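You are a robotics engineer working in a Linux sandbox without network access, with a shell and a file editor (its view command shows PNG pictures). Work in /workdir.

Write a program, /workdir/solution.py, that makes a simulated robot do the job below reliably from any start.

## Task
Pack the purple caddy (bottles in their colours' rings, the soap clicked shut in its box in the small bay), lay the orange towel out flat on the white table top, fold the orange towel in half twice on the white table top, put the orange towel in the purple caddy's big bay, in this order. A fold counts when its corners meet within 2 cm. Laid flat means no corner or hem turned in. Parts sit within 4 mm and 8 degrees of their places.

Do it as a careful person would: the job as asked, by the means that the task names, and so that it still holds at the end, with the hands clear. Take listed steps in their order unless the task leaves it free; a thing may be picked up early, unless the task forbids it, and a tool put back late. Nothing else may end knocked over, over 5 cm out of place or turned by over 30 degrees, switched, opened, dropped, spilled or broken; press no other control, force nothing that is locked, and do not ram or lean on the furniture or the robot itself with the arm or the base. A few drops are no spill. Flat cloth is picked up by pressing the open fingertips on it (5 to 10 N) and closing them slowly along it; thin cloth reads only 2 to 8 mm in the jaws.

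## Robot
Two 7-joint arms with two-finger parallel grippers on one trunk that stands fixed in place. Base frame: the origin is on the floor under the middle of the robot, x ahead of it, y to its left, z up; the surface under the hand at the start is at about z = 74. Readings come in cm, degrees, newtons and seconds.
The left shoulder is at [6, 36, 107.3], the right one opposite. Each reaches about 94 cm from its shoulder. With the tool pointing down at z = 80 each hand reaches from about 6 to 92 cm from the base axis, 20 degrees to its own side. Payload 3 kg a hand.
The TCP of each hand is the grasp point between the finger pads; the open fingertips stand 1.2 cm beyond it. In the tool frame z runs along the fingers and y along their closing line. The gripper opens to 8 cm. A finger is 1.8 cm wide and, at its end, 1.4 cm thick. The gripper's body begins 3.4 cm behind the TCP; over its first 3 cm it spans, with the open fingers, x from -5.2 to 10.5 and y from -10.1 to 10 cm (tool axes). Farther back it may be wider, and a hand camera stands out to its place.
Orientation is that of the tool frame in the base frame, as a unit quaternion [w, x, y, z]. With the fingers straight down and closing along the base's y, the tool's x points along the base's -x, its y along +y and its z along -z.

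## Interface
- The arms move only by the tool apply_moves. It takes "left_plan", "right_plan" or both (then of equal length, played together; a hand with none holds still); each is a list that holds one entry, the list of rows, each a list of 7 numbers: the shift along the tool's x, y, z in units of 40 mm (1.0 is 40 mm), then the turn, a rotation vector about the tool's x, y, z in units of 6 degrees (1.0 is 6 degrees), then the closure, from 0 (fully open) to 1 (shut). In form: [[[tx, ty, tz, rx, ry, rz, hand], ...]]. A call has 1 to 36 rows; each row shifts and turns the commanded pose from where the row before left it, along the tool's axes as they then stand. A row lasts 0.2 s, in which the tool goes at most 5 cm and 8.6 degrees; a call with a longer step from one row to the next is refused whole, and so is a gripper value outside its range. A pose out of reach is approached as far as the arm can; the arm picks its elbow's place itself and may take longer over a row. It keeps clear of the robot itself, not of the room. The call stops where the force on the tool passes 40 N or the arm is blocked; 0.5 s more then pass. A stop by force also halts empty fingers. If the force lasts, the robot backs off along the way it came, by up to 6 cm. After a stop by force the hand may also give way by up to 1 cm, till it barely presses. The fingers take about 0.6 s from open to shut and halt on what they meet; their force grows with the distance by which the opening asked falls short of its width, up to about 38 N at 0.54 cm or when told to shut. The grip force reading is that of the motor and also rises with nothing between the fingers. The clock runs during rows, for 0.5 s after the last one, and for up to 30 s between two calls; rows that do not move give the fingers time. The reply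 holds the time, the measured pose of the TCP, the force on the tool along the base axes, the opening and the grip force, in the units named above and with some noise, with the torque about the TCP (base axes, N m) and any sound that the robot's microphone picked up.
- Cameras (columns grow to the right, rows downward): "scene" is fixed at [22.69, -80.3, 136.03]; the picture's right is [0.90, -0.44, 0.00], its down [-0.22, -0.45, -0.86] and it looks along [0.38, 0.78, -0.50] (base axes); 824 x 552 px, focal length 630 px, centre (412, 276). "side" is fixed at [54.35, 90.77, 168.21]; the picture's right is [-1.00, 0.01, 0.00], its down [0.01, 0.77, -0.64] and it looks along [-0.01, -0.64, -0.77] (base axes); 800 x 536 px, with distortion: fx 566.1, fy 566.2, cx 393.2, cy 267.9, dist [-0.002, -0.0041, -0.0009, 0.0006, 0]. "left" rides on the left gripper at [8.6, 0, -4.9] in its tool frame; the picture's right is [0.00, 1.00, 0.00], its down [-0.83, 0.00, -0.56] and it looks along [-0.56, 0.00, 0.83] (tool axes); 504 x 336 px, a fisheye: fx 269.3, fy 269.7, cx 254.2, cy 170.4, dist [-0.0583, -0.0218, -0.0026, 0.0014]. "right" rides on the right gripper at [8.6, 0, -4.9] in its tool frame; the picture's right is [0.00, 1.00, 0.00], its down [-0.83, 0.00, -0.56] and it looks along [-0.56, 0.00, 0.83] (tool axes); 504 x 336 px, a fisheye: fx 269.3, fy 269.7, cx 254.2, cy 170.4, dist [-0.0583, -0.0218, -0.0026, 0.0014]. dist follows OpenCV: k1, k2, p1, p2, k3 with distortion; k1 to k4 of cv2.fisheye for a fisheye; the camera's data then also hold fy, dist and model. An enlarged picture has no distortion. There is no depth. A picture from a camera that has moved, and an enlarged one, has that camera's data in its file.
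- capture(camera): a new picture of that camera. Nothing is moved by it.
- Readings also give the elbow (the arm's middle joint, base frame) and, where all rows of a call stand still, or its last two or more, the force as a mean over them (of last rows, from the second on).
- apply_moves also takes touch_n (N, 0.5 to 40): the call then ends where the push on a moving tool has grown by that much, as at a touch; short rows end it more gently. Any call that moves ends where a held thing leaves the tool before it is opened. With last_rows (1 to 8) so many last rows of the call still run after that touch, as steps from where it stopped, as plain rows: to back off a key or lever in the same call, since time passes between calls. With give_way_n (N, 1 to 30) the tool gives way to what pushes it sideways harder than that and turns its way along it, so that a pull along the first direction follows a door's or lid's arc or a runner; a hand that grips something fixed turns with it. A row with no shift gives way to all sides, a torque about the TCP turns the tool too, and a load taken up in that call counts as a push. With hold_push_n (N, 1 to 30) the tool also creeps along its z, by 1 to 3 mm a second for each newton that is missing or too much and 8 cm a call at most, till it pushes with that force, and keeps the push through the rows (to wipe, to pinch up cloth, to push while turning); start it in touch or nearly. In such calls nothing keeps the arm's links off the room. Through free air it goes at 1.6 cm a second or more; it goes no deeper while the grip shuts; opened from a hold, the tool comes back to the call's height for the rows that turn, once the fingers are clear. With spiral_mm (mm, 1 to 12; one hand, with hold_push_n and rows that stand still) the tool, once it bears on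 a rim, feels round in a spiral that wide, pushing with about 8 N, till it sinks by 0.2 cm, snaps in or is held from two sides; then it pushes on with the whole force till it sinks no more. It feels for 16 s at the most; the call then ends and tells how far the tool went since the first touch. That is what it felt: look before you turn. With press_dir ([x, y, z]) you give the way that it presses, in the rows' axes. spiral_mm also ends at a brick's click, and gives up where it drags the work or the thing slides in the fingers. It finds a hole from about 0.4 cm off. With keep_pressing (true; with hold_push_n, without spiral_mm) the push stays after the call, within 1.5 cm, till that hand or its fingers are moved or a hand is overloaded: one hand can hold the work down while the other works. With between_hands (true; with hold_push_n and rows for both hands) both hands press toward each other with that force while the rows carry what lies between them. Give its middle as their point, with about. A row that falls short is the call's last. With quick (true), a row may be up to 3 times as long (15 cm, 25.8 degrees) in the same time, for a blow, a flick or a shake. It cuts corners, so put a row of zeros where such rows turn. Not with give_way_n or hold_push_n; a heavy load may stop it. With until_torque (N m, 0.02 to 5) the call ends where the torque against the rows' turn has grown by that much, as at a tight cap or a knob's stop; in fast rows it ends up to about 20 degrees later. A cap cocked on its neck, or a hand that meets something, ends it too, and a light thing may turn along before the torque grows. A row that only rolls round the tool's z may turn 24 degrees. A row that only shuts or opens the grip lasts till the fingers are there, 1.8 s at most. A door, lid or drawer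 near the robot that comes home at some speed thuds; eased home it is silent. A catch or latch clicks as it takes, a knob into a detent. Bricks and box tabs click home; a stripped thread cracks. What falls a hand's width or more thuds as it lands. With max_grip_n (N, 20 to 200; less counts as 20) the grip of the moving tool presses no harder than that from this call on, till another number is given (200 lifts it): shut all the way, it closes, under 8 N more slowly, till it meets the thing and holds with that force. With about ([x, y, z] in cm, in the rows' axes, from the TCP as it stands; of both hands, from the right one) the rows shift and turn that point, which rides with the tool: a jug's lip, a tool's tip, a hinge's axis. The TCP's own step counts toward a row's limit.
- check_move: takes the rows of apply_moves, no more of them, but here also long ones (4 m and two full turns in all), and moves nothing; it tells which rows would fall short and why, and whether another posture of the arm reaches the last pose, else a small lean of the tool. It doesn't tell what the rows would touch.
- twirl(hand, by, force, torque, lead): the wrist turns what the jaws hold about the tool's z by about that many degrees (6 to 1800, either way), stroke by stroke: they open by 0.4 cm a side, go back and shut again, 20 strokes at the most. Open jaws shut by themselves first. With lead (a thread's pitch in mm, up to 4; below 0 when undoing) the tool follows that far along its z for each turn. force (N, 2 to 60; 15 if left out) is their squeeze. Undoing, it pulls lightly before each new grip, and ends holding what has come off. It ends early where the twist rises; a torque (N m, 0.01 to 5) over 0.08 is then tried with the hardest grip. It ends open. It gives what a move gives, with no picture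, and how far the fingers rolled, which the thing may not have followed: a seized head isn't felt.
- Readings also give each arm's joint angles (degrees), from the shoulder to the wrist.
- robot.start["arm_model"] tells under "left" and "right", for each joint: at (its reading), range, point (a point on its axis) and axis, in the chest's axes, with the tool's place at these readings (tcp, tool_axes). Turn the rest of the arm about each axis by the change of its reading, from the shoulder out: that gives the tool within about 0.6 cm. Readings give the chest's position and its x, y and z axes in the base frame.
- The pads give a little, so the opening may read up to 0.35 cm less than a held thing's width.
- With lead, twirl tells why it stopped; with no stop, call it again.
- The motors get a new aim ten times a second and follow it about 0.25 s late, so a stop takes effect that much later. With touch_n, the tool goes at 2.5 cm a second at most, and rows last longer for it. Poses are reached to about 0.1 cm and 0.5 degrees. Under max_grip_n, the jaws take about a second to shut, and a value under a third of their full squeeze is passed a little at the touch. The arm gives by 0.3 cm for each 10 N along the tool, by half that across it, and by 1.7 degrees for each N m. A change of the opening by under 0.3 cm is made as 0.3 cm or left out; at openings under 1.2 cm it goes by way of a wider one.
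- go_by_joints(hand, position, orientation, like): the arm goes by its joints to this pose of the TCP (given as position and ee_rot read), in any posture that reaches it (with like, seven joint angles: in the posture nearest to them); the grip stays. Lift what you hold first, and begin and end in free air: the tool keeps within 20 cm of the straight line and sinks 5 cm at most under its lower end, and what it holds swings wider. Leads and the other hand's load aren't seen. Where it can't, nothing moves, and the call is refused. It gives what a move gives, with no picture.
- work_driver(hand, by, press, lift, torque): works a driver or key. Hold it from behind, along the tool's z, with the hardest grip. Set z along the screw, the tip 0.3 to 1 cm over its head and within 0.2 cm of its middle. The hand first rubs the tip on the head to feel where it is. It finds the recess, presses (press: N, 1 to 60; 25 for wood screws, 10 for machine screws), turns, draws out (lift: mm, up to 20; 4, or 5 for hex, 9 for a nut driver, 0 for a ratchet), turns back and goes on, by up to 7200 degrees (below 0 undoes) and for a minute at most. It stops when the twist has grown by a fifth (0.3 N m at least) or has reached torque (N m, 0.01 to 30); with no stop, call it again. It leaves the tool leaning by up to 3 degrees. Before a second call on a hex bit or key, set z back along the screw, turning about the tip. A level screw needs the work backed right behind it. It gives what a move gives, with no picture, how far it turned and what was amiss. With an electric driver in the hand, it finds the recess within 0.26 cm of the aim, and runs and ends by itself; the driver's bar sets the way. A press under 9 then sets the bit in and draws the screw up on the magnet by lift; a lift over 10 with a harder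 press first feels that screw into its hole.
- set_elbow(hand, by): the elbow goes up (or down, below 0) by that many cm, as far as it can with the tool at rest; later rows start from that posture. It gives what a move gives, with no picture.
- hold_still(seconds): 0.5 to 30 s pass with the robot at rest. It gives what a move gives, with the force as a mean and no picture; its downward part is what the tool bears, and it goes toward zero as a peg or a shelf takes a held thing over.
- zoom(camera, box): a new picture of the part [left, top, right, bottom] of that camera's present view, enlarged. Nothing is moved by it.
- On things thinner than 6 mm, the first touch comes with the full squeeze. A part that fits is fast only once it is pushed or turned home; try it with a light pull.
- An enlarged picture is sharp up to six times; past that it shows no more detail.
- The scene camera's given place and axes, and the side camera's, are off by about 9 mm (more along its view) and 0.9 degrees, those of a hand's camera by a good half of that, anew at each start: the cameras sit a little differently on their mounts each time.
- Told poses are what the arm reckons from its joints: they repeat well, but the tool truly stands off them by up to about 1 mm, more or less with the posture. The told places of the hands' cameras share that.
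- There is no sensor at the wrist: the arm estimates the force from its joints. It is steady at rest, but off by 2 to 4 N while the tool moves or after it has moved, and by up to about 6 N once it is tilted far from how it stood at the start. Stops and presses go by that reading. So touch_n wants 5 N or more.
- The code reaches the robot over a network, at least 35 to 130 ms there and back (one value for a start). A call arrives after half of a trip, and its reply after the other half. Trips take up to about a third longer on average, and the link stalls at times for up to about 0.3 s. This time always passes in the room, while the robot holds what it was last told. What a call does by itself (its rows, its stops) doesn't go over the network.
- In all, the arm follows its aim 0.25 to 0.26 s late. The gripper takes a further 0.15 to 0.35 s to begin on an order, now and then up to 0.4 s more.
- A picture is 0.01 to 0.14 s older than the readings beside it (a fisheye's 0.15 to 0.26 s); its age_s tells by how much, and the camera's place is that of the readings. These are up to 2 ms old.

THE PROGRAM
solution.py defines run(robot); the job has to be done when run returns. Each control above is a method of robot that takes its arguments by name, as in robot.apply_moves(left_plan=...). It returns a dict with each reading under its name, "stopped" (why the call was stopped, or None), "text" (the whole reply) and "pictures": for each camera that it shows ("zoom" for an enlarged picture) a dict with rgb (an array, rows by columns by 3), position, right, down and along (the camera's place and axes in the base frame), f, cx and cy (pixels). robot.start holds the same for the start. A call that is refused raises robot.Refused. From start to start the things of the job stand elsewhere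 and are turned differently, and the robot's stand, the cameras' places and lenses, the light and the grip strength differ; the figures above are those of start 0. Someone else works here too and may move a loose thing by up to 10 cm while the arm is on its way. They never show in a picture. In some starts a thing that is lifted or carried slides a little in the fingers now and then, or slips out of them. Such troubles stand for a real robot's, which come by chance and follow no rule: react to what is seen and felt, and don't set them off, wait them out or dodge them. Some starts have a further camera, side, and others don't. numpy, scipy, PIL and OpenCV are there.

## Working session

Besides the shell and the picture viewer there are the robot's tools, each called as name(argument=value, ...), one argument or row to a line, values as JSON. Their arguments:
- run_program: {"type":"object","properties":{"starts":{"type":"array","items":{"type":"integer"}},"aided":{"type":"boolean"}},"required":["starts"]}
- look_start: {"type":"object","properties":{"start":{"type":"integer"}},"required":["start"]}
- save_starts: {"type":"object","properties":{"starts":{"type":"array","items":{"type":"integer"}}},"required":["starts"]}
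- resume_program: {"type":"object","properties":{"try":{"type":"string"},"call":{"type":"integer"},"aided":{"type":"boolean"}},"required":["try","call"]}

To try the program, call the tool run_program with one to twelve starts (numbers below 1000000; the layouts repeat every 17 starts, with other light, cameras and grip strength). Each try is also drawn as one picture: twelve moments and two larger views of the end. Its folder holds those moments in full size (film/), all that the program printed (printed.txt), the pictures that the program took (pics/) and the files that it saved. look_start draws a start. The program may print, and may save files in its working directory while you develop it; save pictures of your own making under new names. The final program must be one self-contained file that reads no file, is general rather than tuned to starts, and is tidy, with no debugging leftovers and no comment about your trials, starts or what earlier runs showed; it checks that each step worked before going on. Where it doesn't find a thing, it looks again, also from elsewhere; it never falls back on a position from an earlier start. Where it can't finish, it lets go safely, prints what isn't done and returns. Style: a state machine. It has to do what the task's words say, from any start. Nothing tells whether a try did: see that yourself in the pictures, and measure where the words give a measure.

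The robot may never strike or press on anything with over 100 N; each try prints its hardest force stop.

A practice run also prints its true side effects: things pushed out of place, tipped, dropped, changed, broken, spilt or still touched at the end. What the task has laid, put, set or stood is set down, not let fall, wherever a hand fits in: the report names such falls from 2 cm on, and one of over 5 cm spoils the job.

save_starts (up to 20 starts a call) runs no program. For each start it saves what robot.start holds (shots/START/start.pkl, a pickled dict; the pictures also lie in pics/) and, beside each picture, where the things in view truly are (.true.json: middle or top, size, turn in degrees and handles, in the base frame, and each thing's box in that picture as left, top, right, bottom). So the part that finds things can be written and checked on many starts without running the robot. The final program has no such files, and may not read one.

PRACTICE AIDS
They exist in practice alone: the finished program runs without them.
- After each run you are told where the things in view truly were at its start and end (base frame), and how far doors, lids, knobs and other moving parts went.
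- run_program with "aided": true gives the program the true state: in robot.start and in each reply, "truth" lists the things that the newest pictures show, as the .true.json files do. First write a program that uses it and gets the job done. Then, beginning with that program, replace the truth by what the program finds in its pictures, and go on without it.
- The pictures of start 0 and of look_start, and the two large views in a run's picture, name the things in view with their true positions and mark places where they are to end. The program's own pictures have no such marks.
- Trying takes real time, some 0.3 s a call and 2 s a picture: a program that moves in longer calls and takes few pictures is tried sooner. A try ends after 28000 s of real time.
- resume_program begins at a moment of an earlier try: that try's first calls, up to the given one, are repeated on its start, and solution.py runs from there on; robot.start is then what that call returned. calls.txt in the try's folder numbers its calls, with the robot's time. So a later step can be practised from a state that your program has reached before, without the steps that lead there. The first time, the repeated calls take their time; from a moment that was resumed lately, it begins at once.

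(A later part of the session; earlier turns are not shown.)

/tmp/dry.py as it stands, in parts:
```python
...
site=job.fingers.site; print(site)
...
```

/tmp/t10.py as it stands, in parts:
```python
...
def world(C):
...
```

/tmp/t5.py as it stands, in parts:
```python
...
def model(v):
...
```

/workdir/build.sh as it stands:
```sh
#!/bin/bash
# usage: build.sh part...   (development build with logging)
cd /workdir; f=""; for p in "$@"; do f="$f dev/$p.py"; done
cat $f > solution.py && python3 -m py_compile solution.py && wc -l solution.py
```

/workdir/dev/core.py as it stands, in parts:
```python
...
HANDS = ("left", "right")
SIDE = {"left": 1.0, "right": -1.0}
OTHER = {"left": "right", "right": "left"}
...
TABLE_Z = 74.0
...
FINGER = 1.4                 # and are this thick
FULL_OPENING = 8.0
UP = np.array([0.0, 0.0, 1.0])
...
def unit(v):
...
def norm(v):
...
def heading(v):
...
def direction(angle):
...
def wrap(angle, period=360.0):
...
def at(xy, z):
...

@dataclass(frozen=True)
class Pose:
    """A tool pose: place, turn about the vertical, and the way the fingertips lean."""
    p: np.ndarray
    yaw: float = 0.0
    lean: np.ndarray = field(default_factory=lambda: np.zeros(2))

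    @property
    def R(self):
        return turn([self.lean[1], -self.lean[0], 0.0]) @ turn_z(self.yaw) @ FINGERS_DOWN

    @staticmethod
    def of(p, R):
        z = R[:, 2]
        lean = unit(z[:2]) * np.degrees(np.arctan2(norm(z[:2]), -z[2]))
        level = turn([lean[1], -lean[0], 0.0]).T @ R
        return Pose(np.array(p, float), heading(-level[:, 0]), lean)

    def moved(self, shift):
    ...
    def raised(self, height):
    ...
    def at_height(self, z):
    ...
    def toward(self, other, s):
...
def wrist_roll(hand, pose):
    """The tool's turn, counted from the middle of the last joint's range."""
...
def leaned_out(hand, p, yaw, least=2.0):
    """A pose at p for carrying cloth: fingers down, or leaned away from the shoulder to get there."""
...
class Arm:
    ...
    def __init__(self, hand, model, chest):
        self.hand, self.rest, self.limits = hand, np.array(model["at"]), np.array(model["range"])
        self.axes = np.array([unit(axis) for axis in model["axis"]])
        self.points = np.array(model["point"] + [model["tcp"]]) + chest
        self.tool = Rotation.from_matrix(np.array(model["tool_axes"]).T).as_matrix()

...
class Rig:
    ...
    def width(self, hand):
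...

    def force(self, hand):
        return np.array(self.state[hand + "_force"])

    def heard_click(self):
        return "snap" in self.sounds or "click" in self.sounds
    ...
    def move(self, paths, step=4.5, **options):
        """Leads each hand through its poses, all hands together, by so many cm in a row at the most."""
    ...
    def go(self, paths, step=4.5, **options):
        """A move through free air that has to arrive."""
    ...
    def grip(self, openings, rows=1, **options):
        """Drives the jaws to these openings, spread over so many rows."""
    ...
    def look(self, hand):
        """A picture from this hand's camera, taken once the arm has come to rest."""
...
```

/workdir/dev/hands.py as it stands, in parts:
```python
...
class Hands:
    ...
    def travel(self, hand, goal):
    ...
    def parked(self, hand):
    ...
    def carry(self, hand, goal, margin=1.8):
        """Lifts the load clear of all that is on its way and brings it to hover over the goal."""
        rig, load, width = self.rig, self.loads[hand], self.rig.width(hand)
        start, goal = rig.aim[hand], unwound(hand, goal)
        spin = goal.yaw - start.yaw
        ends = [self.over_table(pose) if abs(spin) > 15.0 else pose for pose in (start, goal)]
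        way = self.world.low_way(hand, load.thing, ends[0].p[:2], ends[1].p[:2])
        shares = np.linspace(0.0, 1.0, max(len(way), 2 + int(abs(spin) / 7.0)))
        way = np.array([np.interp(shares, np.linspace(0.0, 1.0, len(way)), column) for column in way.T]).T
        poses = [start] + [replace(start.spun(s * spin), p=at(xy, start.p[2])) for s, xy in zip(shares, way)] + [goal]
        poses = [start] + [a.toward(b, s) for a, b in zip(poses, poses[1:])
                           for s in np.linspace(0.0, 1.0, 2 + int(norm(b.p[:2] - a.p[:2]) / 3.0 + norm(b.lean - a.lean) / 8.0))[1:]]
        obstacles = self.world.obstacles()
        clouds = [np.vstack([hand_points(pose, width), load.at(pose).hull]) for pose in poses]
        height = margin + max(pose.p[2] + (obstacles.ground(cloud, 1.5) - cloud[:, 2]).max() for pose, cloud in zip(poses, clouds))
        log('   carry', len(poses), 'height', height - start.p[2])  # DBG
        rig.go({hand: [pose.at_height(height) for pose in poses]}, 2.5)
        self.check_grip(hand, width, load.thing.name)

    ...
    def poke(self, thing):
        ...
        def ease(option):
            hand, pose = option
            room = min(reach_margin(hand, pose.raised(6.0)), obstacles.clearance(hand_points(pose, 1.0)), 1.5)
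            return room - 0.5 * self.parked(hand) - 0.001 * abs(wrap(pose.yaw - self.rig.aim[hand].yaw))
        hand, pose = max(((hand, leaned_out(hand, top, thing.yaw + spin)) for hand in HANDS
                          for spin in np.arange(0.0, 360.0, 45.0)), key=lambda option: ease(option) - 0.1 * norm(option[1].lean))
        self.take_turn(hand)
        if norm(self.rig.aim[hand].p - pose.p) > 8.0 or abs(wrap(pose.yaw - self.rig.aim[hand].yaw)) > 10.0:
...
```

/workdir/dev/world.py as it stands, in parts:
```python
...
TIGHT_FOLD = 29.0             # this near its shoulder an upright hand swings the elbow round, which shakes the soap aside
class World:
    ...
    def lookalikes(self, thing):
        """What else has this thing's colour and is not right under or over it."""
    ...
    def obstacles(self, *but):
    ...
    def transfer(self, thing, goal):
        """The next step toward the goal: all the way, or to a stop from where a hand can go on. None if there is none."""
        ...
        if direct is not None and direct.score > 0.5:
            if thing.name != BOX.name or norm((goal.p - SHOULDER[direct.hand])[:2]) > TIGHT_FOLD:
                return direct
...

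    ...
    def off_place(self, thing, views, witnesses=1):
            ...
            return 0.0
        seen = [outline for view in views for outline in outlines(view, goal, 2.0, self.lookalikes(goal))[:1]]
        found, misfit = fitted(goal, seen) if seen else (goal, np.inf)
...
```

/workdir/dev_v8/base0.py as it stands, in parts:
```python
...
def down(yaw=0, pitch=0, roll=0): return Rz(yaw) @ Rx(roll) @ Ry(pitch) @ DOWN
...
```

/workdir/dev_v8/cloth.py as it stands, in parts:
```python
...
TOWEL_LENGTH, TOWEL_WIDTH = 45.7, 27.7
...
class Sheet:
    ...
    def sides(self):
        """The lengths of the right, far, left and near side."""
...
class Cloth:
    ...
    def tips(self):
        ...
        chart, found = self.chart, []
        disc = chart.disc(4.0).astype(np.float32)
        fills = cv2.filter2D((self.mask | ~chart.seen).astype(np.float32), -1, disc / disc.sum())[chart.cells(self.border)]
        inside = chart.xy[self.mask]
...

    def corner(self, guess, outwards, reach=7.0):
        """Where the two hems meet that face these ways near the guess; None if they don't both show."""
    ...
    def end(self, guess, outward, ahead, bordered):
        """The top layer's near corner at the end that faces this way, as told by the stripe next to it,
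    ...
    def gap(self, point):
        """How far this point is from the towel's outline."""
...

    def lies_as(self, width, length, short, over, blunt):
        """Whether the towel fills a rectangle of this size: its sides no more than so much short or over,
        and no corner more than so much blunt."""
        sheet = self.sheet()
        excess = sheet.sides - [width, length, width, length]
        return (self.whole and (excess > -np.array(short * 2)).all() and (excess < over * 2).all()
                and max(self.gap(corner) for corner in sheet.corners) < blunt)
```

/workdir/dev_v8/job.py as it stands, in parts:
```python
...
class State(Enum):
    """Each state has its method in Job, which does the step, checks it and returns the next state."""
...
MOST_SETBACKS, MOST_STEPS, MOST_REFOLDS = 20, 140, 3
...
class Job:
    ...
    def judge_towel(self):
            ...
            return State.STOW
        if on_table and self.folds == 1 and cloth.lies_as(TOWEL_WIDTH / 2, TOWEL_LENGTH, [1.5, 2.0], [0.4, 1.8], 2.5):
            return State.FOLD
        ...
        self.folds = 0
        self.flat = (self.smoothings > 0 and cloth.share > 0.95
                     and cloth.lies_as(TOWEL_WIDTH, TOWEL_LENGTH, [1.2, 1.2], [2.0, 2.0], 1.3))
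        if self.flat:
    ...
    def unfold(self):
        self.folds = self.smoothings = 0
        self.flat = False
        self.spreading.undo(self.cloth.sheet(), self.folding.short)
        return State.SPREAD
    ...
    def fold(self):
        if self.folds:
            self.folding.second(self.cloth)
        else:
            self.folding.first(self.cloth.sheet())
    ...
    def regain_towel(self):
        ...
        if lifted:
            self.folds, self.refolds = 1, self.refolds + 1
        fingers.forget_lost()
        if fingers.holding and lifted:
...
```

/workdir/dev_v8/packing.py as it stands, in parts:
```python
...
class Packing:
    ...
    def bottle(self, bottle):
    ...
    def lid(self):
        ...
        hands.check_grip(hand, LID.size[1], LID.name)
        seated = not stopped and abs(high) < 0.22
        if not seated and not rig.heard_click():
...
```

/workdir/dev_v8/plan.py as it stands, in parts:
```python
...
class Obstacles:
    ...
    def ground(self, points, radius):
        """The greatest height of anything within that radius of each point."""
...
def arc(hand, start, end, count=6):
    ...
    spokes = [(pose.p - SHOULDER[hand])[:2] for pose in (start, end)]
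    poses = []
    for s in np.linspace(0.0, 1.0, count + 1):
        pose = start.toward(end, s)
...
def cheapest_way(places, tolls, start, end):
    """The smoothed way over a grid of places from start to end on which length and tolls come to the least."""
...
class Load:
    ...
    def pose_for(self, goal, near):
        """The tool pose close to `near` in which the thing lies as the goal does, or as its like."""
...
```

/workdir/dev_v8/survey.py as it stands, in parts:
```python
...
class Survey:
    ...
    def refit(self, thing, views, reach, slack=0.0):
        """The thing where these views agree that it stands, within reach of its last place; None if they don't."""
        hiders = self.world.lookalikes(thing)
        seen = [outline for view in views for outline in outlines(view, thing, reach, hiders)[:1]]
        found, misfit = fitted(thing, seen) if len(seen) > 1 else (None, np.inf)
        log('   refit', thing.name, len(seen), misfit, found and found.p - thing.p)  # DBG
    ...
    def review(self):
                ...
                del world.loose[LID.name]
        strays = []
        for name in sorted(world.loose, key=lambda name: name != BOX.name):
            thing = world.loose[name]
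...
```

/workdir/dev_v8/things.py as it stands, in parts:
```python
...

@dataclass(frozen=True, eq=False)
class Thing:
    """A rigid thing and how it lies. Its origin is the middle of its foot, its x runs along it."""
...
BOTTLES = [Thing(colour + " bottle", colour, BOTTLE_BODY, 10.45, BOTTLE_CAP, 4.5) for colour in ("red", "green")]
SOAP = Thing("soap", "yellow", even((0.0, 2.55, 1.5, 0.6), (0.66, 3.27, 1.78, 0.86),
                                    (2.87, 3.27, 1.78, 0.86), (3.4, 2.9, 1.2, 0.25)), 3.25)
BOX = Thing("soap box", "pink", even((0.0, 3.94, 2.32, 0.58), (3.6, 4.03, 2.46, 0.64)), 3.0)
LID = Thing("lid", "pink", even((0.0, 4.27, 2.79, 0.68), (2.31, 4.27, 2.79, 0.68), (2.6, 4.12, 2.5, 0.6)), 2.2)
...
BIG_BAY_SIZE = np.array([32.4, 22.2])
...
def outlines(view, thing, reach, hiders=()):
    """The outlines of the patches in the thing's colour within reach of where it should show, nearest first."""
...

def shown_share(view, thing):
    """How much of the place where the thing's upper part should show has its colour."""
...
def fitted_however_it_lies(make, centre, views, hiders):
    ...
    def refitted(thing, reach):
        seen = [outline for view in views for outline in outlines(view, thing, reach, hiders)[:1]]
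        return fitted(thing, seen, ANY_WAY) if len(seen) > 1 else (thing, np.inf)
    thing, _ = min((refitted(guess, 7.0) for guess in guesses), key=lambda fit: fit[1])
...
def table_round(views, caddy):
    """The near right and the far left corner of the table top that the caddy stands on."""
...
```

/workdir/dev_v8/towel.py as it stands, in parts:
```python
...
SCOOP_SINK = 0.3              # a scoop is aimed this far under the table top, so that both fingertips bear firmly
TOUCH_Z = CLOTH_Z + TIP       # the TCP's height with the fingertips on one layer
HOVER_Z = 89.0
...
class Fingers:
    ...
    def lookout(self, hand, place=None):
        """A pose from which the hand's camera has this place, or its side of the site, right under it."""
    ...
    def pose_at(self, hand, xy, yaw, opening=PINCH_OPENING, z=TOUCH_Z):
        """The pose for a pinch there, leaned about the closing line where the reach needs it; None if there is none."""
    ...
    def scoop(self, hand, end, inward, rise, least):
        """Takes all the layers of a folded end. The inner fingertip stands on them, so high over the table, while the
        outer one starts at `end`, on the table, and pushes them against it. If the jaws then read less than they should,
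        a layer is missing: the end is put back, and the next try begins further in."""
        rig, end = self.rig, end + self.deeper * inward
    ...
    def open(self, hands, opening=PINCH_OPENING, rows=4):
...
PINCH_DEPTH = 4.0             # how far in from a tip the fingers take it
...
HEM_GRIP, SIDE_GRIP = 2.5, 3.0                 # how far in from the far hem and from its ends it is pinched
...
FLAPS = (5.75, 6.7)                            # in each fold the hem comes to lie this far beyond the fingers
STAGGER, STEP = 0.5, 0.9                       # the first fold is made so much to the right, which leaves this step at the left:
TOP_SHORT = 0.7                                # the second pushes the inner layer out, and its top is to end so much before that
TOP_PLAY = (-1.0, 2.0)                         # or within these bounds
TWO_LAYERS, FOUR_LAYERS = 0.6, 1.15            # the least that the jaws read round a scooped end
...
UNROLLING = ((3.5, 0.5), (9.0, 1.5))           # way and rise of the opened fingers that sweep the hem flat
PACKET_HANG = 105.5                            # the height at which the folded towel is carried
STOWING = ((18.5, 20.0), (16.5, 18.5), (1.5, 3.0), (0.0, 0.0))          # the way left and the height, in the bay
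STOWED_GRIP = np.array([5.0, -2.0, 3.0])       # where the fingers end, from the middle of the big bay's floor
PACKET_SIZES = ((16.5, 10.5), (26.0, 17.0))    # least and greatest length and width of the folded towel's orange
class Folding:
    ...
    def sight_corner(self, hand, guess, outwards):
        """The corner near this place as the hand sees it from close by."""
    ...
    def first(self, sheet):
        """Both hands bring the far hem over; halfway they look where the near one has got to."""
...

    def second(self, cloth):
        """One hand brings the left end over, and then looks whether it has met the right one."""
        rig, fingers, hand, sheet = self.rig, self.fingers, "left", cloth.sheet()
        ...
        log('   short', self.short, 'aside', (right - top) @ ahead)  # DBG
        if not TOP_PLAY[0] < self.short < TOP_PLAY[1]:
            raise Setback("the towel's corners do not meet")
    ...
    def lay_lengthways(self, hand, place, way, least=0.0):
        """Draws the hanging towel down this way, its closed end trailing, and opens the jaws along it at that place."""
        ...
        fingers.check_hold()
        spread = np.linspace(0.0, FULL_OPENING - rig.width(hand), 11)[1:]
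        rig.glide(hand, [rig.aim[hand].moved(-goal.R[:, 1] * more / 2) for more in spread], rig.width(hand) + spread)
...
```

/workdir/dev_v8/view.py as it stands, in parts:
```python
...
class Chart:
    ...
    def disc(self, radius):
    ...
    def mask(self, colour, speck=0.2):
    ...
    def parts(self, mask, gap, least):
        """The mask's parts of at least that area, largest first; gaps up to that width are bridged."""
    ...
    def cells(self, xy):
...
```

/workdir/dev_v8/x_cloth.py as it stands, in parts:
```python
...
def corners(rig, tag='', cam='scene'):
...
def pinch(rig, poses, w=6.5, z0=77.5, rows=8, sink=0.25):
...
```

View /tmp/m.png

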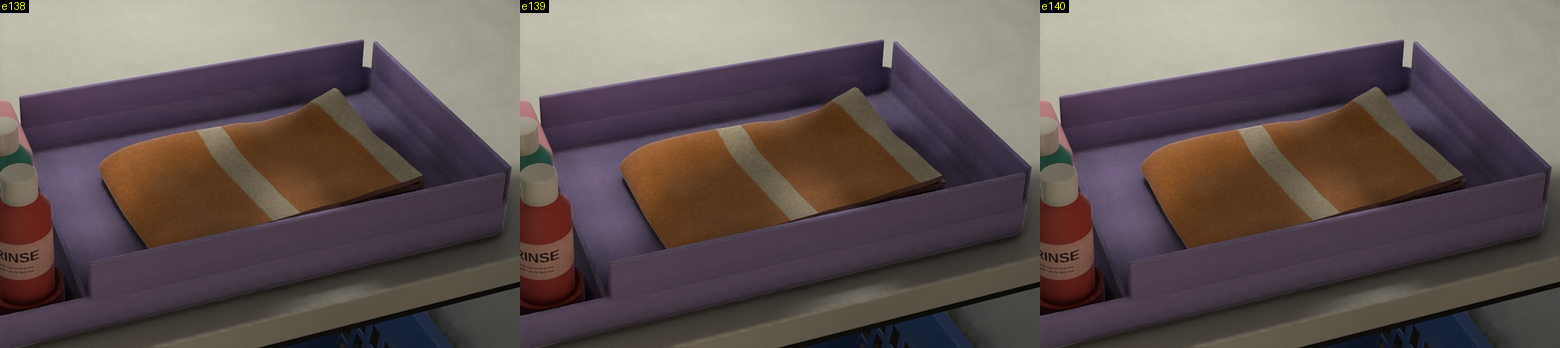

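```bash
cd /workdir; python3 - <<'E'
def sub(f,*pairs):
    s=open(f).read()
    for a,b in pairs:
        assert s.count(a)==1,(f,a,s.count(a))
        s=s.replace(a,b)
    open(f,'w').write(s)
sub('dev/towel.py',
("STOWING = ((18.5, 20.0), (16.5, 18.5), (1.5, 3.0), (0.0, 0.0))","STOWING = ((19.3, 19.5), (17.3, 18.0), (2.8, 2.5), (0.0, 0.0))"),
("STOWED_GRIP = np.array([5.0, -2.0, 3.0])","STOWED_GRIP = np.array([5.8, -2.0, 3.5])"),
("spread = np.linspace(0.0, FULL_OPENING - rig.width(hand), 11)[1:]","spread = np.linspace(0.0, FULL_OPENING - 0.5 - rig.width(hand), 11)[1:]"),
("TOP_PLAY = (-1.0, 2.0)                         # or within these bounds","TOP_PLAY, TOP_LIMITS = (-0.4, 1.5), (-1.0, 2.0)          # or within these bounds; it is never left beyond the limits"),
("    def second(self, cloth):\n","    def second(self, cloth, bounds):\n"),
("if not TOP_PLAY[0] < self.short < TOP_PLAY[1]:","if not bounds[0] < self.short < bounds[1]:"),
)
sub('dev/job.py',
("        self.folds = self.smoothings = 0\n        self.flat = False\n","        self.folds = self.smoothings = 0\n        self.flat, self.refolds = False, self.refolds + 1\n"),
("            self.folding.second(self.cloth)\n","            self.folding.second(self.cloth, TOP_PLAY if self.refolds < MOST_REFOLDS else TOP_LIMITS)\n"),
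("            self.folds, self.refolds = 1, self.refolds + 1\n","            self.folds = 1\n"),
)
E
cat > clean.sh <<'E'
#!/bin/bash
cd /workdir; f=""; for p in core view things plan world hands survey packing cloth towel job; do f="$f dev/$p.py"; done
cat $f | grep -v '# DBG$' > ${1:-solution.py} && python3 -m py_compile ${1:-solution.py} && wc -l ${1:-solution.py}
E
chmod +x clean.sh; ./clean.sh /tmp/clean.py; python3 - <<'E'
import ast,re,collections,builtins
src=open('/tmp/clean.py').read(); t=ast.parse(src)
words=collections.Counter(n.id for n in ast.walk(t) if isinstance(n,ast.Name) and isinstance(n.ctx,ast.Load))
attrs=collections.Counter(n.attr for n in ast.walk(t) if isinstance(n,ast.Attribute) and isinstance(n.ctx,ast.Load))
top=set()
for n in t.body:
    if isinstance(n,(ast.FunctionDef,ast.ClassDef)): top.add(n.name)
    elif isinstance(n,ast.Assign): top|={x.id for tg in n.targets for x in ast.walk(tg) if isinstance(x,ast.Name)}
    elif isinstance(n,(ast.Import,ast.ImportFrom)): top|={a.asname or a.name for a in n.names}
print('unused top',[n for n in top if not words[n]])
for c in t.body:
    if isinstance(c,ast.ClassDef):
        print(c.name,'unused methods',[f.name for f in c.body if isinstance(f,ast.FunctionDef) and not attrs[f.name] and not f.name.startswith('__')]) if c.name!='Job' else 0
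print('attrs set never read',{n.attr for n in ast.walk(t) if isinstance(n,ast.Attribute) and isinstance(n.ctx,ast.Store) and not attrs[n.attr]})
for f in ast.walk(t):
    if isinstance(f,ast.FunctionDef):
        st={n.id for n in ast.walk(f) if isinstance(n,ast.Name) and isinstance(n.ctx,ast.Store)}|{a.arg for a in f.args.args}
        ld={n.id for n in ast.walk(f) if isinstance(n,ast.Name) and isinstance(n.ctx,ast.Load)}
        u=st-ld-{'_','self'}
        if u: print(f.name,'unused locals',u)
allst={n.id for n in ast.walk(t) if isinstance(n,ast.Name) and isinstance(n.ctx,ast.Store)}|{a.arg for n in ast.walk(t) if isinstance(n,ast.arguments) for a in n.args+([n.vararg] if n.vararg else [])+([n.kwarg] if n.kwarg else [])}|{n.name for n in ast.walk(t) if isinstance(n,(ast.FunctionDef,ast.ExceptHandler))}
print('undefined',[w for w in words if w not in top|allst and not hasattr(builtins,w)])
L=src.splitlines(); print(collections.Counter(min(len(l)//5*5,140) for l in L if len(l)>115))
for i,l in enumerate(L):
    if len(l)>130: print(i+1,len(l),l.strip()[:110])
E
```

```text
2461 /tmp/clean.py
unused top ['run']
Setback unused methods []
Pose unused methods []
Arm unused methods []
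Rig unused methods ['force']
View unused methods []
Chart unused methods []
Outline unused methods []
Thing unused methods []
Obstacles unused methods []
Transfer unused methods []
Load unused methods []
World unused methods []
Hands unused methods []
Survey unused methods []
Packing unused methods []
Tip unused methods []
Sheet unused methods []
Cloth unused methods []
Fingers unused methods []
Spreading unused methods []
Folding unused methods []
State unused methods []
attrs set never read {'limits'}
undefined []
Counter({115: 29, 120: 27, 125: 23, 130: 8})
1093 132 for s in np.linspace(0.0, 1.0, 2 + int(norm(b.p[:2] - a.p[:2]) / 3.0 + norm(b.lean - a.lean) / 8.0))[1:]]
1096 131 height = margin + max(pose.p[2] + (obstacles.ground(cloud, 1.5) - cloud[:, 2]).max() for pose, cloud in zip(po
1383 132 """Poses beside this one from which the load's place shows; first those within reach, over the table and over 
1471 134 stopped = rig.move({hand: path[1:]}, 0.17, touch_n=16.0) or not rig.move({hand: rig.aim[hand].raised(-0.9)}, 0
2137 132 fingers.pinch({hand: grip(hand, self.sight_corner(hand, sheet.far(hand), (-way, sides[hand]))) for hand in HAN
```

```bash
cd /workdir; for p in core view things plan world hands survey packing cloth towel job; do awk -v f=$p 'length($0)>120 && $0 !~ /# DBG$/ {print f":"FNR": "$0}' dev/$p.py; done
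```

```text
core:118:     return min(70.5 - span, (span - 14.0) / 3.0, (68.0 - across_trunk) / 2.0, (160.0 - abs(wrist_roll(hand, pose)[0])) / 3.0)
things:257:                     if misfit < 0.2 and outline.whole > 0.3 and (thing.p[:2] > low).all() and (thing.p[:2] < high).all():
plan:107:         spoke = direction(np.interp(s, [0, 1], [heading(v) for v in spokes])) * np.interp(s, [0, 1], [norm(v) for v in spokes])
world:6: TIGHT_FOLD = 29.0             # this near its shoulder an upright hand swings the elbow round, which shakes the soap aside
world:64:         radius, across = np.linalg.norm(spokes, axis=2), -SIDE[hand] * np.degrees(np.arctan2(spokes[..., 1], spokes[..., 0]))
world:66:         return cheapest_way(places, 0.8 * (ground - TABLE_Z) + 0.3 * (8.0 - inside).clip(0.0) + 3.0 * strain, start, end)
world:69:         """The next step toward the goal: all the way, or to a stop from where a hand can go on. None if there is none."""
hands:67:             in_place = norm(found.centre - thing.centre) < 1.0 and (thing.round or abs(wrap(found.yaw - thing.yaw, 180.0)) < 10.0)
hands:103:                            for s in np.linspace(0.0, 1.0, 2 + int(norm(b.p[:2] - a.p[:2]) / 3.0 + norm(b.lean - a.lean) / 8.0))[1:]]
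hands:106:         height = margin + max(pose.p[2] + (obstacles.ground(cloud, 1.5) - cloud[:, 2]).max() for pose, cloud in zip(poses, clouds))
hands:159:                           for spin in np.arange(0.0, 360.0, 45.0)), key=lambda option: ease(option) - 0.1 * norm(option[1].lean))
survey:57:             self.world.towel = [np.array([at(xy, TABLE_Z + z) for xy in ring]) for ring, z in ((border, 4.5), (core, 9.5))]
survey:75:         sightings = {thing: [outline for view in views for outline in outlines(view, thing, 3.0, world.lookalikes(thing))[:1]]
survey:94:         world.high[1] = max(table_round([rig.look("left")] + views["right"], world.caddy)[1][1], world.caddy.p[1] + 56.0)
survey:145:             patches += [(part.sum(), chart.xy[part].mean(axis=0)) for part in chart.parts(chart.mask(thing.colour), 3.0, 6.0)[:3]]
survey:179:             found = world.goal(thing) if in_place else self.refit(thing.on_table(), views, 6.0, 0.08 * min(self.vain_reviews, 2))
packing:8: LID_STAGES = ((0.3, 0.3, 1.3, 1.0), (0.3, 0.3, 0.0, 1.0), (0.3, 0.3, 0.0, 1.0), (0.05, 0.05, 0.0, 0.95), (0.0, 0.0, 0.05, 0.6),
packing:42:         """Poses beside this one from which the load's place shows; first those within reach, over the table and over low ground."""
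packing:134:         stopped = rig.move({hand: path[1:]}, 0.17, touch_n=16.0) or not rig.move({hand: rig.aim[hand].raised(-0.9)}, 0.2, touch_n=6.0)
cloth:80:         dx, dy = (change[inner] for change in np.gradient(cv2.GaussianBlur(self.orange.astype(np.float32), (0, 0), 2.0)))
cloth:87:         fills = cv2.filter2D((self.mask | ~chart.seen).astype(np.float32), -1, disc / disc.sum())[chart.cells(self.border)]
towel:37:         return Pose(np.array([32.0, SIDE[hand] * max(SIDE[hand] * self.site[1] + 34.0, 42.0), 108.0]), -45.0 * SIDE[hand])
towel:56:         for goals in ({hand: self.lookout(hand) for hand in HANDS}, {"right": self.lookout("right", self.world.caddy.p)}):
towel:102:         outer one starts at `end`, on the table, and pushes them against it. If the jaws then read less than they should,
towel:108:             (cos, sin), heel = direction(lean), at(end + (FULL_OPENING - opening - FINGER) * inward, TABLE_Z - SCOOP_SINK)
towel:160:         """Lets the towel hang from the one hand that holds it and draws it across the site; returns where from and which way."""
towel:227:         poses = (self.fingers.pose_at(hand, tip.p + PINCH_DEPTH * tip.inward, heading(tip.inward) + spin) for spin in turns)
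towel:248:         """The ends of a long hem that lies straight and open, for the left and the right hand; None if there is none."""
towel:255:             if 39.0 < length < 48.0 and square and bow < 4.0 and self.pose_for("left", left) and self.pose_for("right", right):
towel:260:         """Takes a long hem if the towel lies nearly open, or else the tip that is most like a corner, or else its middle."""
towel:339:         lifted = {hand: rig.aim[hand].raised(8.0).moved(1.5 * unit(rig.aim[OTHER[hand]].p - rig.aim[hand].p)) for hand in HANDS}
towel:349:         """Draws the hanging towel on to the site, away from the robot or toward it, on a slope that keeps its corners out."""
towel:369:         its long hem in that grip has to be on top, which its stripes tell; the other hand goes to that flap's corner."""
towel:378:         tips = [tip for tip in tips if way * (kept - tip.p)[0] > 10.0 and 31.0 < norm(tip.p - kept) < 46.0 and tip.fill < 0.37]
towel:425: STAGGER, STEP = 0.5, 0.9                       # the first fold is made so much to the right, which leaves this step at the left:
towel:426: TOP_SHORT = 0.7                                # the second pushes the inner layer out, and its top is to end so much before that
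towel:430: TURNING_OVER = ((17.0, 13.0), (9.0, 9.0), (3.0, 3.0), (0.0, 0.0))          # the way left and the height, in the second fold
towel:456:         """The near corner of a folded end's top layer, which lies at height z, as the hand sees it from over its stripe."""
towel:457:         self.fingers.travel({hand: leaned_out(hand, at(guess - 11.0 * outward + 4.0 * ahead, HOVER_Z + 1.0), heading(ahead))})
towel:471:         rig.go({hand: [leaned_out(hand, rig.aim[hand].p + at(far * way, rise), rig.aim[hand].yaw, 1.0) for far, rise in UNROLLING]
towel:489:             ends = {hand: at(meets[hand] - FLAPS[0] * way - SIDE_GRIP * sides[hand] - STAGGER * sheet.left, TOUCH_Z + 1.2)
towel:491:             return [{hand: start.moved((ends[hand] - start.p) * (1.0 - np.cos(np.pi * s)) / 2 + UP * 6.0 * np.sin(np.pi * s))
towel:494:         fingers.pinch({hand: grip(hand, self.sight_corner(hand, sheet.far(hand), (-way, sides[hand]))) for hand in HANDS}, sink=0.6)
towel:542:         fingers.scoop(hand, top - (max(self.short, 0.0) + 0.75) * sheet.left + 4.5 * sheet.ahead, sheet.left, 1.15, FOUR_LAYERS)
towel:554:         fingers.carry([{hand: pose} for pose in (rig.aim[hand].at_height(PACKET_HANG), path[0].at_height(PACKET_HANG))], 2.5)
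towel:571:         self.lay_lengthways("right", at(self.fingers.site + [5.5, -14.0], TABLE_Z + STOWED_GRIP[2]), np.array([0.0, -1.0]))
towel:574:         """The other hand looks under the lifted towel: a layer that has slipped out of the grip reaches down to the table."""
towel:607:         if (abs(ends) > BIG_BAY_SIZE / 2 + 0.5).any() or (size < PACKET_SIZES[0]).any() or (size > PACKET_SIZES[1]).any():
job:77:         steps = ((State.PACK_BOTTLE, any(bottle.name in loose for bottle in BOTTLES)), (State.PACK_SOAP, SOAP.name in loose),
job:78:                  (State.PUT_LID_ON, LID.name in loose), (State.CLICK_LID, not self.clicked), (State.PACK_BOX, BOX.name in loose))
job:123:         if on_table and self.folds == 2 and cloth.lies_as(TOWEL_WIDTH / 2, TOWEL_LENGTH / 2, [1.5, 3.5], [1.8, 1.6], 2.5):
job:134:         if cloth.share > 0.75 and cloth.lies_as(TOWEL_WIDTH, TOWEL_LENGTH, [8.0, 8.0], [3.0, 3.0], 3.0) and self.smoothings < 3:
job:180:         """The spreading gets a second go with any grip that is left; a towel that was being folded or carried is set down.
```

```bash
cd /workdir; cp -r dev dev_v9; python3 - <<'E'
def sub(f,*pairs):
    f='dev/'+f+'.py'; s=open(f).read()
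    for a,b in pairs:
        assert s.count(a)==1,(f,a,s.count(a))
        s=s.replace(a,b)
    open(f,'w').write(s)
sub('core',
("    return min(70.5 - span, (span - 14.0) / 3.0, (68.0 - across_trunk) / 2.0, (160.0 - abs(wrist_roll(hand, pose)[0])) / 3.0)",
 "    roll, _ = wrist_roll(hand, pose)\n    return min(70.5 - span, (span - 14.0) / 3.0, (68.0 - across_trunk) / 2.0, (160.0 - abs(roll)) / 3.0)"),
('self.hand, self.rest, self.limits = hand, np.array(model["at"]), np.array(model["range"])','self.hand, self.rest = hand, np.array(model["at"])'),
('''    def force(self, hand):
        return np.array(self.state[hand + "_force"])

''',''),
)
sub('things',
("                    if misfit < 0.2 and outline.whole > 0.3 and (thing.p[:2] > low).all() and (thing.p[:2] < high).all():",
 "                    between = (thing.p[:2] > low).all() and (thing.p[:2] < high).all()\n                    if misfit < 0.2 and outline.whole > 0.3 and between:"))
sub('plan',
("    poses = []\n    for s in np.linspace(0.0, 1.0, count + 1):","    headings, radii, poses = [heading(v) for v in spokes], [norm(v) for v in spokes], []\n    for s in np.linspace(0.0, 1.0, count + 1):"),
("direction(np.interp(s, [0, 1], [heading(v) for v in spokes])) * np.interp(s, [0, 1], [norm(v) for v in spokes])","direction(np.interp(s, [0, 1], headings)) * np.interp(s, [0, 1], radii)"))
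sub('world',
("TIGHT_FOLD = 29.0             # this near its shoulder an upright hand swings the elbow round, which shakes the soap aside",
 "CRAMPED = 29.0                # so near its shoulder an upright hand swings the elbow round, which shakes the soap"),
("> TIGHT_FOLD:","> CRAMPED:"),
("        radius, across = np.linalg.norm(spokes, axis=2), -SIDE[hand] * np.degrees(np.arctan2(spokes[..., 1], spokes[..., 0]))",
 "        radius = np.linalg.norm(spokes, axis=2)\n        across = -SIDE[hand] * np.degrees(np.arctan2(spokes[..., 1], spokes[..., 0]))"),
("        return cheapest_way(places, 0.8 * (ground - TABLE_Z) + 0.3 * (8.0 - inside).clip(0.0) + 3.0 * strain, start, end)",
 "        tolls = 0.8 * (ground - TABLE_Z) + 0.3 * (8.0 - inside).clip(0.0) + 3.0 * strain\n        return cheapest_way(places, tolls, start, end)"),
('all the way, or to a stop from where a hand can go on. None if there is none."""','all the way, or to a stop from where a hand can go on, or None."""'))
sub('hands',
("            in_place = norm(found.centre - thing.centre) < 1.0 and (thing.round or abs(wrap(found.yaw - thing.yaw, 180.0)) < 10.0)",
 "            unturned = thing.round or abs(wrap(found.yaw - thing.yaw, 180.0)) < 10.0\n            in_place = unturned and norm(found.centre - thing.centre) < 1.0"),
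('''        poses = [start] + [a.toward(b, s) for a, b in zip(poses, poses[1:])
                           for s in np.linspace(0.0, 1.0, 2 + int(norm(b.p[:2] - a.p[:2]) / 3.0 + norm(b.lean - a.lean) / 8.0))[1:]]
''','''        legs = [(a, b, norm(b.p[:2] - a.p[:2]) / 3.0 + norm(b.lean - a.lean) / 8.0) for a, b in zip(poses, poses[1:])]
        poses = [start] + [a.toward(b, s) for a, b, steps in legs for s in np.linspace(0.0, 1.0, 2 + int(steps))[1:]]
'''),
("        height = margin + max(pose.p[2] + (obstacles.ground(cloud, 1.5) - cloud[:, 2]).max() for pose, cloud in zip(poses, clouds))",
 "        height = margin + max(pose.p[2] + (obstacles.ground(cloud, 1.5) - cloud[:, 2]).max()\n                              for pose, cloud in zip(poses, clouds))"),
('''            return room - 0.5 * self.parked(hand) - 0.001 * abs(wrap(pose.yaw - self.rig.aim[hand].yaw))
        hand, pose = max(((hand, leaned_out(hand, top, thing.yaw + spin)) for hand in HANDS
                          for spin in np.arange(0.0, 360.0, 45.0)), key=lambda option: ease(option) - 0.1 * norm(option[1].lean))
''','''            detour = 0.5 * self.parked(hand) + 0.001 * abs(wrap(pose.yaw - self.rig.aim[hand].yaw))
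            return room - detour - 0.1 * norm(pose.lean)
        hand, pose = max(((hand, leaned_out(hand, top, thing.yaw + spin)) for hand in HANDS
                          for spin in np.arange(0.0, 360.0, 45.0)), key=ease)
'''))
sub('survey',
("            self.world.towel = [np.array([at(xy, TABLE_Z + z) for xy in ring]) for ring, z in ((border, 4.5), (core, 9.5))]",
 "            self.world.towel = [np.array([at(xy, TABLE_Z + height) for xy in ring])\n                                for ring, height in ((border, 4.5), (core, 9.5))]"),
('''        sightings = {thing: [outline for view in views for outline in outlines(view, thing, 3.0, world.lookalikes(thing))[:1]]
                     for thing in things}''','''        sightings = {thing: nearest_outlines(views, thing, 3.0, world.lookalikes(thing)) for thing in things}'''),
('''        hiders = self.world.lookalikes(thing)
        seen = [outline for view in views for outline in outlines(view, thing, reach, hiders)[:1]]
''','''        seen = nearest_outlines(views, thing, reach, self.world.lookalikes(thing))
'''),
('''        world.high[1] = max(table_round([rig.look("left")] + views["right"], world.caddy)[1][1], world.caddy.p[1] + 56.0)''',
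 '''        _, far_left = table_round([rig.look("left")] + views["right"], world.caddy)
        world.high[1] = max(far_left[1], world.caddy.p[1] + 56.0)'''),
("            patches += [(part.sum(), chart.xy[part].mean(axis=0)) for part in chart.parts(chart.mask(thing.colour), 3.0, 6.0)[:3]]",
 "            parts = chart.parts(chart.mask(thing.colour), 3.0, 6.0)[:3]\n            patches += [(part.sum(), chart.xy[part].mean(axis=0)) for part in parts]"),
("        strays = []\n","        strays, slack = [], 0.08 * min(self.vain_reviews, 2)\n"),
("views, 6.0, 0.08 * min(self.vain_reviews, 2))","views, 6.0, slack)"))
sub('things',
("        seen = [outline for view in views for outline in outlines(view, thing, reach, hiders)[:1]]\n","        seen = nearest_outlines(views, thing, reach, hiders)\n"),
("def shown_share(view, thing):",'''def nearest_outlines(views, thing, reach, hiders):
    """The likeliest outline of the thing in each view that shows one."""
    return [outline for view in views for outline in outlines(view, thing, reach, hiders)[:1]]


def shown_share(view, thing):'''))
sub('world',
("        seen = [outline for view in views for outline in outlines(view, goal, 2.0, self.lookalikes(goal))[:1]]","        seen = nearest_outlines(views, goal, 2.0, self.lookalikes(goal))"))
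sub('packing',
('''LID_STAGES = ((0.3, 0.3, 1.3, 1.0), (0.3, 0.3, 0.0, 1.0), (0.3, 0.3, 0.0, 1.0), (0.05, 0.05, 0.0, 0.95), (0.0, 0.0, 0.05, 0.6),
              (-0.4, 0.0, 0.05, 0.55), (-0.4, -0.4, 0.05, 0.55), (-0.6, -0.4, 0.05, 0.45), (-0.6, -0.7, 0.05, 0.4),
              (-0.8, -0.7, 0.05, 0.3), (-0.8, -0.95, 0.05, 0.2), (-0.9, -1.05, 0.1, 0.0))''',
'''LID_STAGES = ((0.3, 0.3, 1.3, 1.0), (0.3, 0.3, 0.0, 1.0), (0.3, 0.3, 0.0, 1.0), (0.05, 0.05, 0.0, 0.95),
              (0.0, 0.0, 0.05, 0.6), (-0.4, 0.0, 0.05, 0.55), (-0.4, -0.4, 0.05, 0.55), (-0.6, -0.4, 0.05, 0.45),
              (-0.6, -0.7, 0.05, 0.4), (-0.8, -0.7, 0.05, 0.3), (-0.8, -0.95, 0.05, 0.2), (-0.9, -1.05, 0.1, 0.0))'''),
('"""Poses beside this one from which the load\'s place shows; first those within reach, over the table and over low ground."""',
 '"""Poses beside this one from which the load\'s place shows, those within reach and over low ground first."""'),
("        stopped = rig.move({hand: path[1:]}, 0.17, touch_n=16.0) or not rig.move({hand: rig.aim[hand].raised(-0.9)}, 0.2, touch_n=6.0)",
 "        jammed = rig.move({hand: path[1:]}, 0.17, touch_n=16.0)\n        bears = not jammed and rig.move({hand: rig.aim[hand].raised(-0.9)}, 0.2, touch_n=6.0)"),
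("seated = not stopped and abs(high) < 0.22","seated = bears and abs(high) < 0.22"))
sub('cloth',
("        dx, dy = (change[inner] for change in np.gradient(cv2.GaussianBlur(self.orange.astype(np.float32), (0, 0), 2.0)))",
 "        stripes = cv2.GaussianBlur(self.orange.astype(np.float32), (0, 0), 2.0)\n        dx, dy = (change[inner] for change in np.gradient(stripes))"),
('''        disc = chart.disc(4.0).astype(np.float32)
        fills = cv2.filter2D((self.mask | ~chart.seen).astype(np.float32), -1, disc / disc.sum())[chart.cells(self.border)]''',
'''        disc, covered = chart.disc(4.0).astype(np.float32), (self.mask | ~chart.seen).astype(np.float32)
        fills = cv2.filter2D(covered, -1, disc / disc.sum())[chart.cells(self.border)]'''))
sub('towel',
("        return Pose(np.array([32.0, SIDE[hand] * max(SIDE[hand] * self.site[1] + 34.0, 42.0), 108.0]), -45.0 * SIDE[hand])",
 "        side = SIDE[hand]\n        return Pose(np.array([32.0, side * max(side * self.site[1] + 34.0, 42.0), 108.0]), -45.0 * side)"),
('''        for goals in ({hand: self.lookout(hand) for hand in HANDS}, {"right": self.lookout("right", self.world.caddy.p)}):''',
 '''        over_site = {hand: self.lookout(hand) for hand in HANDS}
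        for goals in (over_site, {"right": self.lookout("right", self.world.caddy.p)}):'''),
('''Takes all the layers of a folded end. The inner fingertip stands on them, so high over the table, while the
        outer one starts at `end`, on the table, and pushes them against it. If the jaws then read less than they should,
        a layer is missing: the end is put back, and the next try begins further in."""''',
 '''Takes all the layers of a folded end. The inner fingertip stands on them, so high over the table, while the
        outer one starts at `end`, on the table, and pushes them against it. If the jaws then read less than they
        should, a layer is missing: the end is put back, and the next attempt begins further in."""'''),
("            (cos, sin), heel = direction(lean), at(end + (FULL_OPENING - opening - FINGER) * inward, TABLE_Z - SCOOP_SINK)",
 "            cos, sin = direction(lean)\n            heel = at(end + (FULL_OPENING - opening - FINGER) * inward, TABLE_Z - SCOOP_SINK)"),
('"""Lets the towel hang from the one hand that holds it and draws it across the site; returns where from and which way."""',
 '"""Lets the towel hang from one hand and draws it across the site; returns where from and which way."""'),
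("        poses = (self.fingers.pose_at(hand, tip.p + PINCH_DEPTH * tip.inward, heading(tip.inward) + spin) for spin in turns)",
 "        place = tip.p + PINCH_DEPTH * tip.inward\n        poses = (self.fingers.pose_at(hand, place, heading(tip.inward) + spin) for spin in turns)"),
('for the left and the right hand; None if there is none."""','for the left and the right hand, or None."""'),
('''            if 39.0 < length < 48.0 and square and bow < 4.0 and self.pose_for("left", left) and self.pose_for("right", right):''',
 '''            straight = 39.0 < length < 48.0 and square and bow < 4.0
            if straight and self.pose_for("left", left) and self.pose_for("right", right):'''),
('"""Takes a long hem if the towel lies nearly open, or else the tip that is most like a corner, or else its middle."""',
 '"""Takes a long hem if the towel lies nearly open, or else the tip most like a corner, or else its middle."""'),
("        lifted = {hand: rig.aim[hand].raised(8.0).moved(1.5 * unit(rig.aim[OTHER[hand]].p - rig.aim[hand].p)) for hand in HANDS}",
 "        lifted = {hand: rig.aim[hand].raised(8.0).moved(1.5 * unit(rig.aim[OTHER[hand]].p - rig.aim[hand].p))\n                  for hand in HANDS}"),
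('"""Draws the hanging towel on to the site, away from the robot or toward it, on a slope that keeps its corners out."""',
 '"""Draws the hanging towel on to the site, outward or inward, on a slope that keeps its corners out."""'),
('''its long hem in that grip has to be on top, which its stripes tell; the other hand goes to that flap's corner."""''',
 '''its long hem in that grip has to be on top, which its stripes tell; the other hand goes to its corner."""'''),
("        tips = [tip for tip in tips if way * (kept - tip.p)[0] > 10.0 and 31.0 < norm(tip.p - kept) < 46.0 and tip.fill < 0.37]",
 "        tips = [tip for tip in tips\n                if way * (kept - tip.p)[0] > 10.0 and 31.0 < norm(tip.p - kept) < 46.0 and tip.fill < 0.37]"),
('''STAGGER, STEP = 0.5, 0.9                       # the first fold is made so much to the right, which leaves this step at the left:
TOP_SHORT = 0.7                                # the second pushes the inner layer out, and its top is to end so much before that
TOP_PLAY, TOP_LIMITS = (-0.4, 1.5), (-1.0, 2.0)          # or within these bounds; it is never left beyond the limits
''','''STAGGER = 0.5                                  # the first fold leans to the right, as the second pushes its layer out
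STEP = 0.9                                     # that leaves this step between the layers at the left end
TOP_SHORT = 0.7                                # after the second fold the top layer is to end so much before the others
TOP_PLAY = (-0.4, 1.5)                         # outside of these bounds the towel is folded anew
TOP_LIMITS = (-1.0, 2.0)                       # and outside of these even if it has been refolded often
'''),
("TURNING_OVER = ((17.0, 13.0), (9.0, 9.0), (3.0, 3.0), (0.0, 0.0))          # the way left and the height, in the second fold",
 "TURNING_OVER = ((17.0, 13.0), (9.0, 9.0), (3.0, 3.0), (0.0, 0.0))         # way left and height in the second fold"),
("(2.8, 2.5), (0.0, 0.0))          # the way left and the height, in the bay","(2.8, 2.5), (0.0, 0.0))            # way left and height in the bay"),
('''"""The near corner of a folded end's top layer, which lies at height z, as the hand sees it from over its stripe."""
        self.fingers.travel({hand: leaned_out(hand, at(guess - 11.0 * outward + 4.0 * ahead, HOVER_Z + 1.0), heading(ahead))})''',
 '''"""The near corner of a folded end's top layer, which lies at height z, as seen from over its stripe."""
        over_stripe = at(guess - 11.0 * outward + 4.0 * ahead, HOVER_Z + 1.0)
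        self.fingers.travel({hand: leaned_out(hand, over_stripe, heading(ahead))})'''),
('''        rig.go({hand: [leaned_out(hand, rig.aim[hand].p + at(far * way, rise), rig.aim[hand].yaw, 1.0) for far, rise in UNROLLING]
                for hand in hands}, 0.4)''','''        rig.go({hand: [leaned_out(hand, rig.aim[hand].p + at(far * way, rise), rig.aim[hand].yaw, 1.0)
                       for far, rise in UNROLLING] for hand in hands}, 0.4)'''),
('''            ends = {hand: at(meets[hand] - FLAPS[0] * way - SIDE_GRIP * sides[hand] - STAGGER * sheet.left, TOUCH_Z + 1.2)
                    for hand in HANDS}
            return [{hand: start.moved((ends[hand] - start.p) * (1.0 - np.cos(np.pi * s)) / 2 + UP * 6.0 * np.sin(np.pi * s))
                     for hand, start in starts.items()} for s in shares]''',
 '''            offset = FLAPS[0] * way + STAGGER * sheet.left
            ends = {hand: at(meets[hand] - offset - SIDE_GRIP * sides[hand], TOUCH_Z + 1.2) for hand in HANDS}
            return [{hand: start.moved((ends[hand] - start.p) * (1.0 - cos) / 2 + UP * 6.0 * sin)
                     for hand, start in starts.items()} for cos, sin in direction(180.0 * shares).T]'''),
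("        fingers.pinch({hand: grip(hand, self.sight_corner(hand, sheet.far(hand), (-way, sides[hand]))) for hand in HANDS}, sink=0.6)",
 "        corners = {hand: self.sight_corner(hand, sheet.far(hand), (-way, sides[hand])) for hand in HANDS}\n        fingers.pinch({hand: grip(hand, corner) for hand, corner in corners.items()}, sink=0.6)"),
("        fingers.scoop(hand, top - (max(self.short, 0.0) + 0.75) * sheet.left + 4.5 * sheet.ahead, sheet.left, 1.15, FOUR_LAYERS)",
 "        end = top - (max(self.short, 0.0) + 0.75) * sheet.left + 4.5 * sheet.ahead\n        fingers.scoop(hand, end, sheet.left, 1.15, FOUR_LAYERS)"),
("        fingers.carry([{hand: pose} for pose in (rig.aim[hand].at_height(PACKET_HANG), path[0].at_height(PACKET_HANG))], 2.5)",
 "        fingers.carry([{hand: pose.at_height(PACKET_HANG)} for pose in (rig.aim[hand], path[0])], 2.5)"),
('''        self.lay_lengthways("right", at(self.fingers.site + [5.5, -14.0], TABLE_Z + STOWED_GRIP[2]), np.array([0.0, -1.0]))''',
 '''        place = at(self.fingers.site + [5.5, -14.0], TABLE_Z + STOWED_GRIP[2])
        self.lay_lengthways("right", place, np.array([0.0, -1.0]))'''),
('a layer that has slipped out of the grip reaches down to the table."""','a layer that has slipped out reaches down to the table."""'),
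("        if (abs(ends) > BIG_BAY_SIZE / 2 + 0.5).any() or (size < PACKET_SIZES[0]).any() or (size > PACKET_SIZES[1]).any():",
 "        folded = (size >= PACKET_SIZES[0]).all() and (size <= PACKET_SIZES[1]).all()\n        if not folded or (abs(ends) > BIG_BAY_SIZE / 2 + 0.5).any():"))
sub('job',
('''        steps = ((State.PACK_BOTTLE, any(bottle.name in loose for bottle in BOTTLES)), (State.PACK_SOAP, SOAP.name in loose),
                 (State.PUT_LID_ON, LID.name in loose), (State.CLICK_LID, not self.clicked), (State.PACK_BOX, BOX.name in loose))''',
 '''        steps = ((State.PACK_BOTTLE, any(bottle.name in loose for bottle in BOTTLES)),
                 (State.PACK_SOAP, SOAP.name in loose),
                 (State.PUT_LID_ON, LID.name in loose),
                 (State.CLICK_LID, not self.clicked),
                 (State.PACK_BOX, BOX.name in loose))'''),
("if on_table and self.folds == 2 and cloth.lies_as(TOWEL_WIDTH / 2, TOWEL_LENGTH / 2, [1.5, 3.5], [1.8, 1.6], 2.5):","if on_table and self.folds == 2 and cloth.lies_as(FOLDED_TWICE):"),
("if on_table and self.folds == 1 and cloth.lies_as(TOWEL_WIDTH / 2, TOWEL_LENGTH, [1.5, 2.0], [0.4, 1.8], 2.5):","if on_table and self.folds == 1 and cloth.lies_as(FOLDED_ONCE):"),
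('''        self.flat = (self.smoothings > 0 and cloth.share > 0.95
                     and cloth.lies_as(TOWEL_WIDTH, TOWEL_LENGTH, [1.2, 1.2], [2.0, 2.0], 1.3))''',
 '''        self.flat = self.smoothings > 0 and cloth.share > 0.95 and cloth.lies_as(FLAT)'''),
("cloth.lies_as(TOWEL_WIDTH, TOWEL_LENGTH, [8.0, 8.0], [3.0, 3.0], 3.0)","cloth.lies_as(OPEN)"),
('''"""The spreading gets a second go with any grip that is left; a towel that was being folded or carried is set down.
        The second fold of a towel that was lifted in vain no longer counts."""''',
 '''"""The spreading gets a second go with any grip that is left; a towel that was being folded or carried is set
        down. The second fold of a towel that was lifted in vain no longer counts."""'''))
sub('cloth',
('''    def lies_as(self, width, length, short, over, blunt):
        """Whether the towel fills a rectangle of this size: its sides no more than so much short or over,
        and no corner more than so much blunt."""
        sheet = self.sheet()
        excess = sheet.sides - [width, length, width, length]
        return (self.whole and (excess > -np.array(short * 2)).all() and (excess < over * 2).all()
                and max(self.gap(corner) for corner in sheet.corners) < blunt)''',
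'''    def lies_as(self, shape):
        sheet = self.sheet()
        excess = sheet.sides.reshape(2, 2) - shape.size
        return (self.whole and (-excess < shape.short).all() and (excess < shape.over).all()
                and max(self.gap(corner) for corner in sheet.corners) < shape.blunt)'''),
('''@dataclass(frozen=True, eq=False)
class Tip:''','''@dataclass(frozen=True)
class Shape:
    """A rectangle for the towel to fill: width and length, how much short or over these may be, how blunt a corner."""
    size: tuple
    short: tuple
    over: tuple
    blunt: float


OPEN = Shape((TOWEL_WIDTH, TOWEL_LENGTH), (8.0, 8.0), (3.0, 3.0), 3.0)
FLAT = Shape((TOWEL_WIDTH, TOWEL_LENGTH), (1.2, 1.2), (2.0, 2.0), 1.3)
FOLDED_ONCE = Shape((TOWEL_WIDTH / 2, TOWEL_LENGTH), (1.5, 2.0), (0.4, 1.8), 2.5)
FOLDED_TWICE = Shape((TOWEL_WIDTH / 2, TOWEL_LENGTH / 2), (1.5, 3.5), (1.8, 1.6), 2.5)


@dataclass(frozen=True, eq=False)
class Tip:'''))
E
./clean.sh /tmp/clean.py; awk 'length($0)>120 {print FNR": "$0}' /tmp/clean.py; grep -n "rig.force\|\.force(" dev/{core,hands,packing,towel,job,dbg}.py; ./build.sh core view things plan world hands survey packing cloth towel dbg job x_cap; python3 /tmp/dry.py 2>&1 | tail -22
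```

```text
2502 /tmp/clean.py
2620 solution.py
right 10 [46.5  4.1 77.5] 7.5
right 8 [46.5  4.1 93. ] 7.5
State.JUDGE_TOWEL 1 0 []
left 16 [ 32.   55.2 108. ] 8.0
right 12 [45.5  1.7 93. ] 8.0
right 3 [45.5  1.7 80.1] 8.0
right 6 [45.5  1.7 77.4] 8.0
right 6 [45.5  1.7 77.4] 0.4
right 2 [45.5  1.7 77.4] 0.4
State.SPREAD ['right'] {'right': True, 'left': False}
left 16 [ 32.   55.2 108. ] 8.0
right 6 [47.5  2.3 78.6] 8.0
right 8 [47.5  2.3 75.6] 8.0
right 16 [47.5  5.2 75.6] 1.25
right 1 [47.5  5.2 75.6] 1.25
right 15 [ 47.5  21.2 105.5] 1.25
right 21 [ 48.1 -26.9 105.5] 1.25
right 23 [ 64.6 -26.9  80.5] 1.25
right 10 [ 67.4 -26.9  78. ] 1.25
right 10 [ 70.6 -26.9  78. ] 7.5
right 8 [ 70.6 -26.9  93. ] 7.5
State.CHECK_BAY
```

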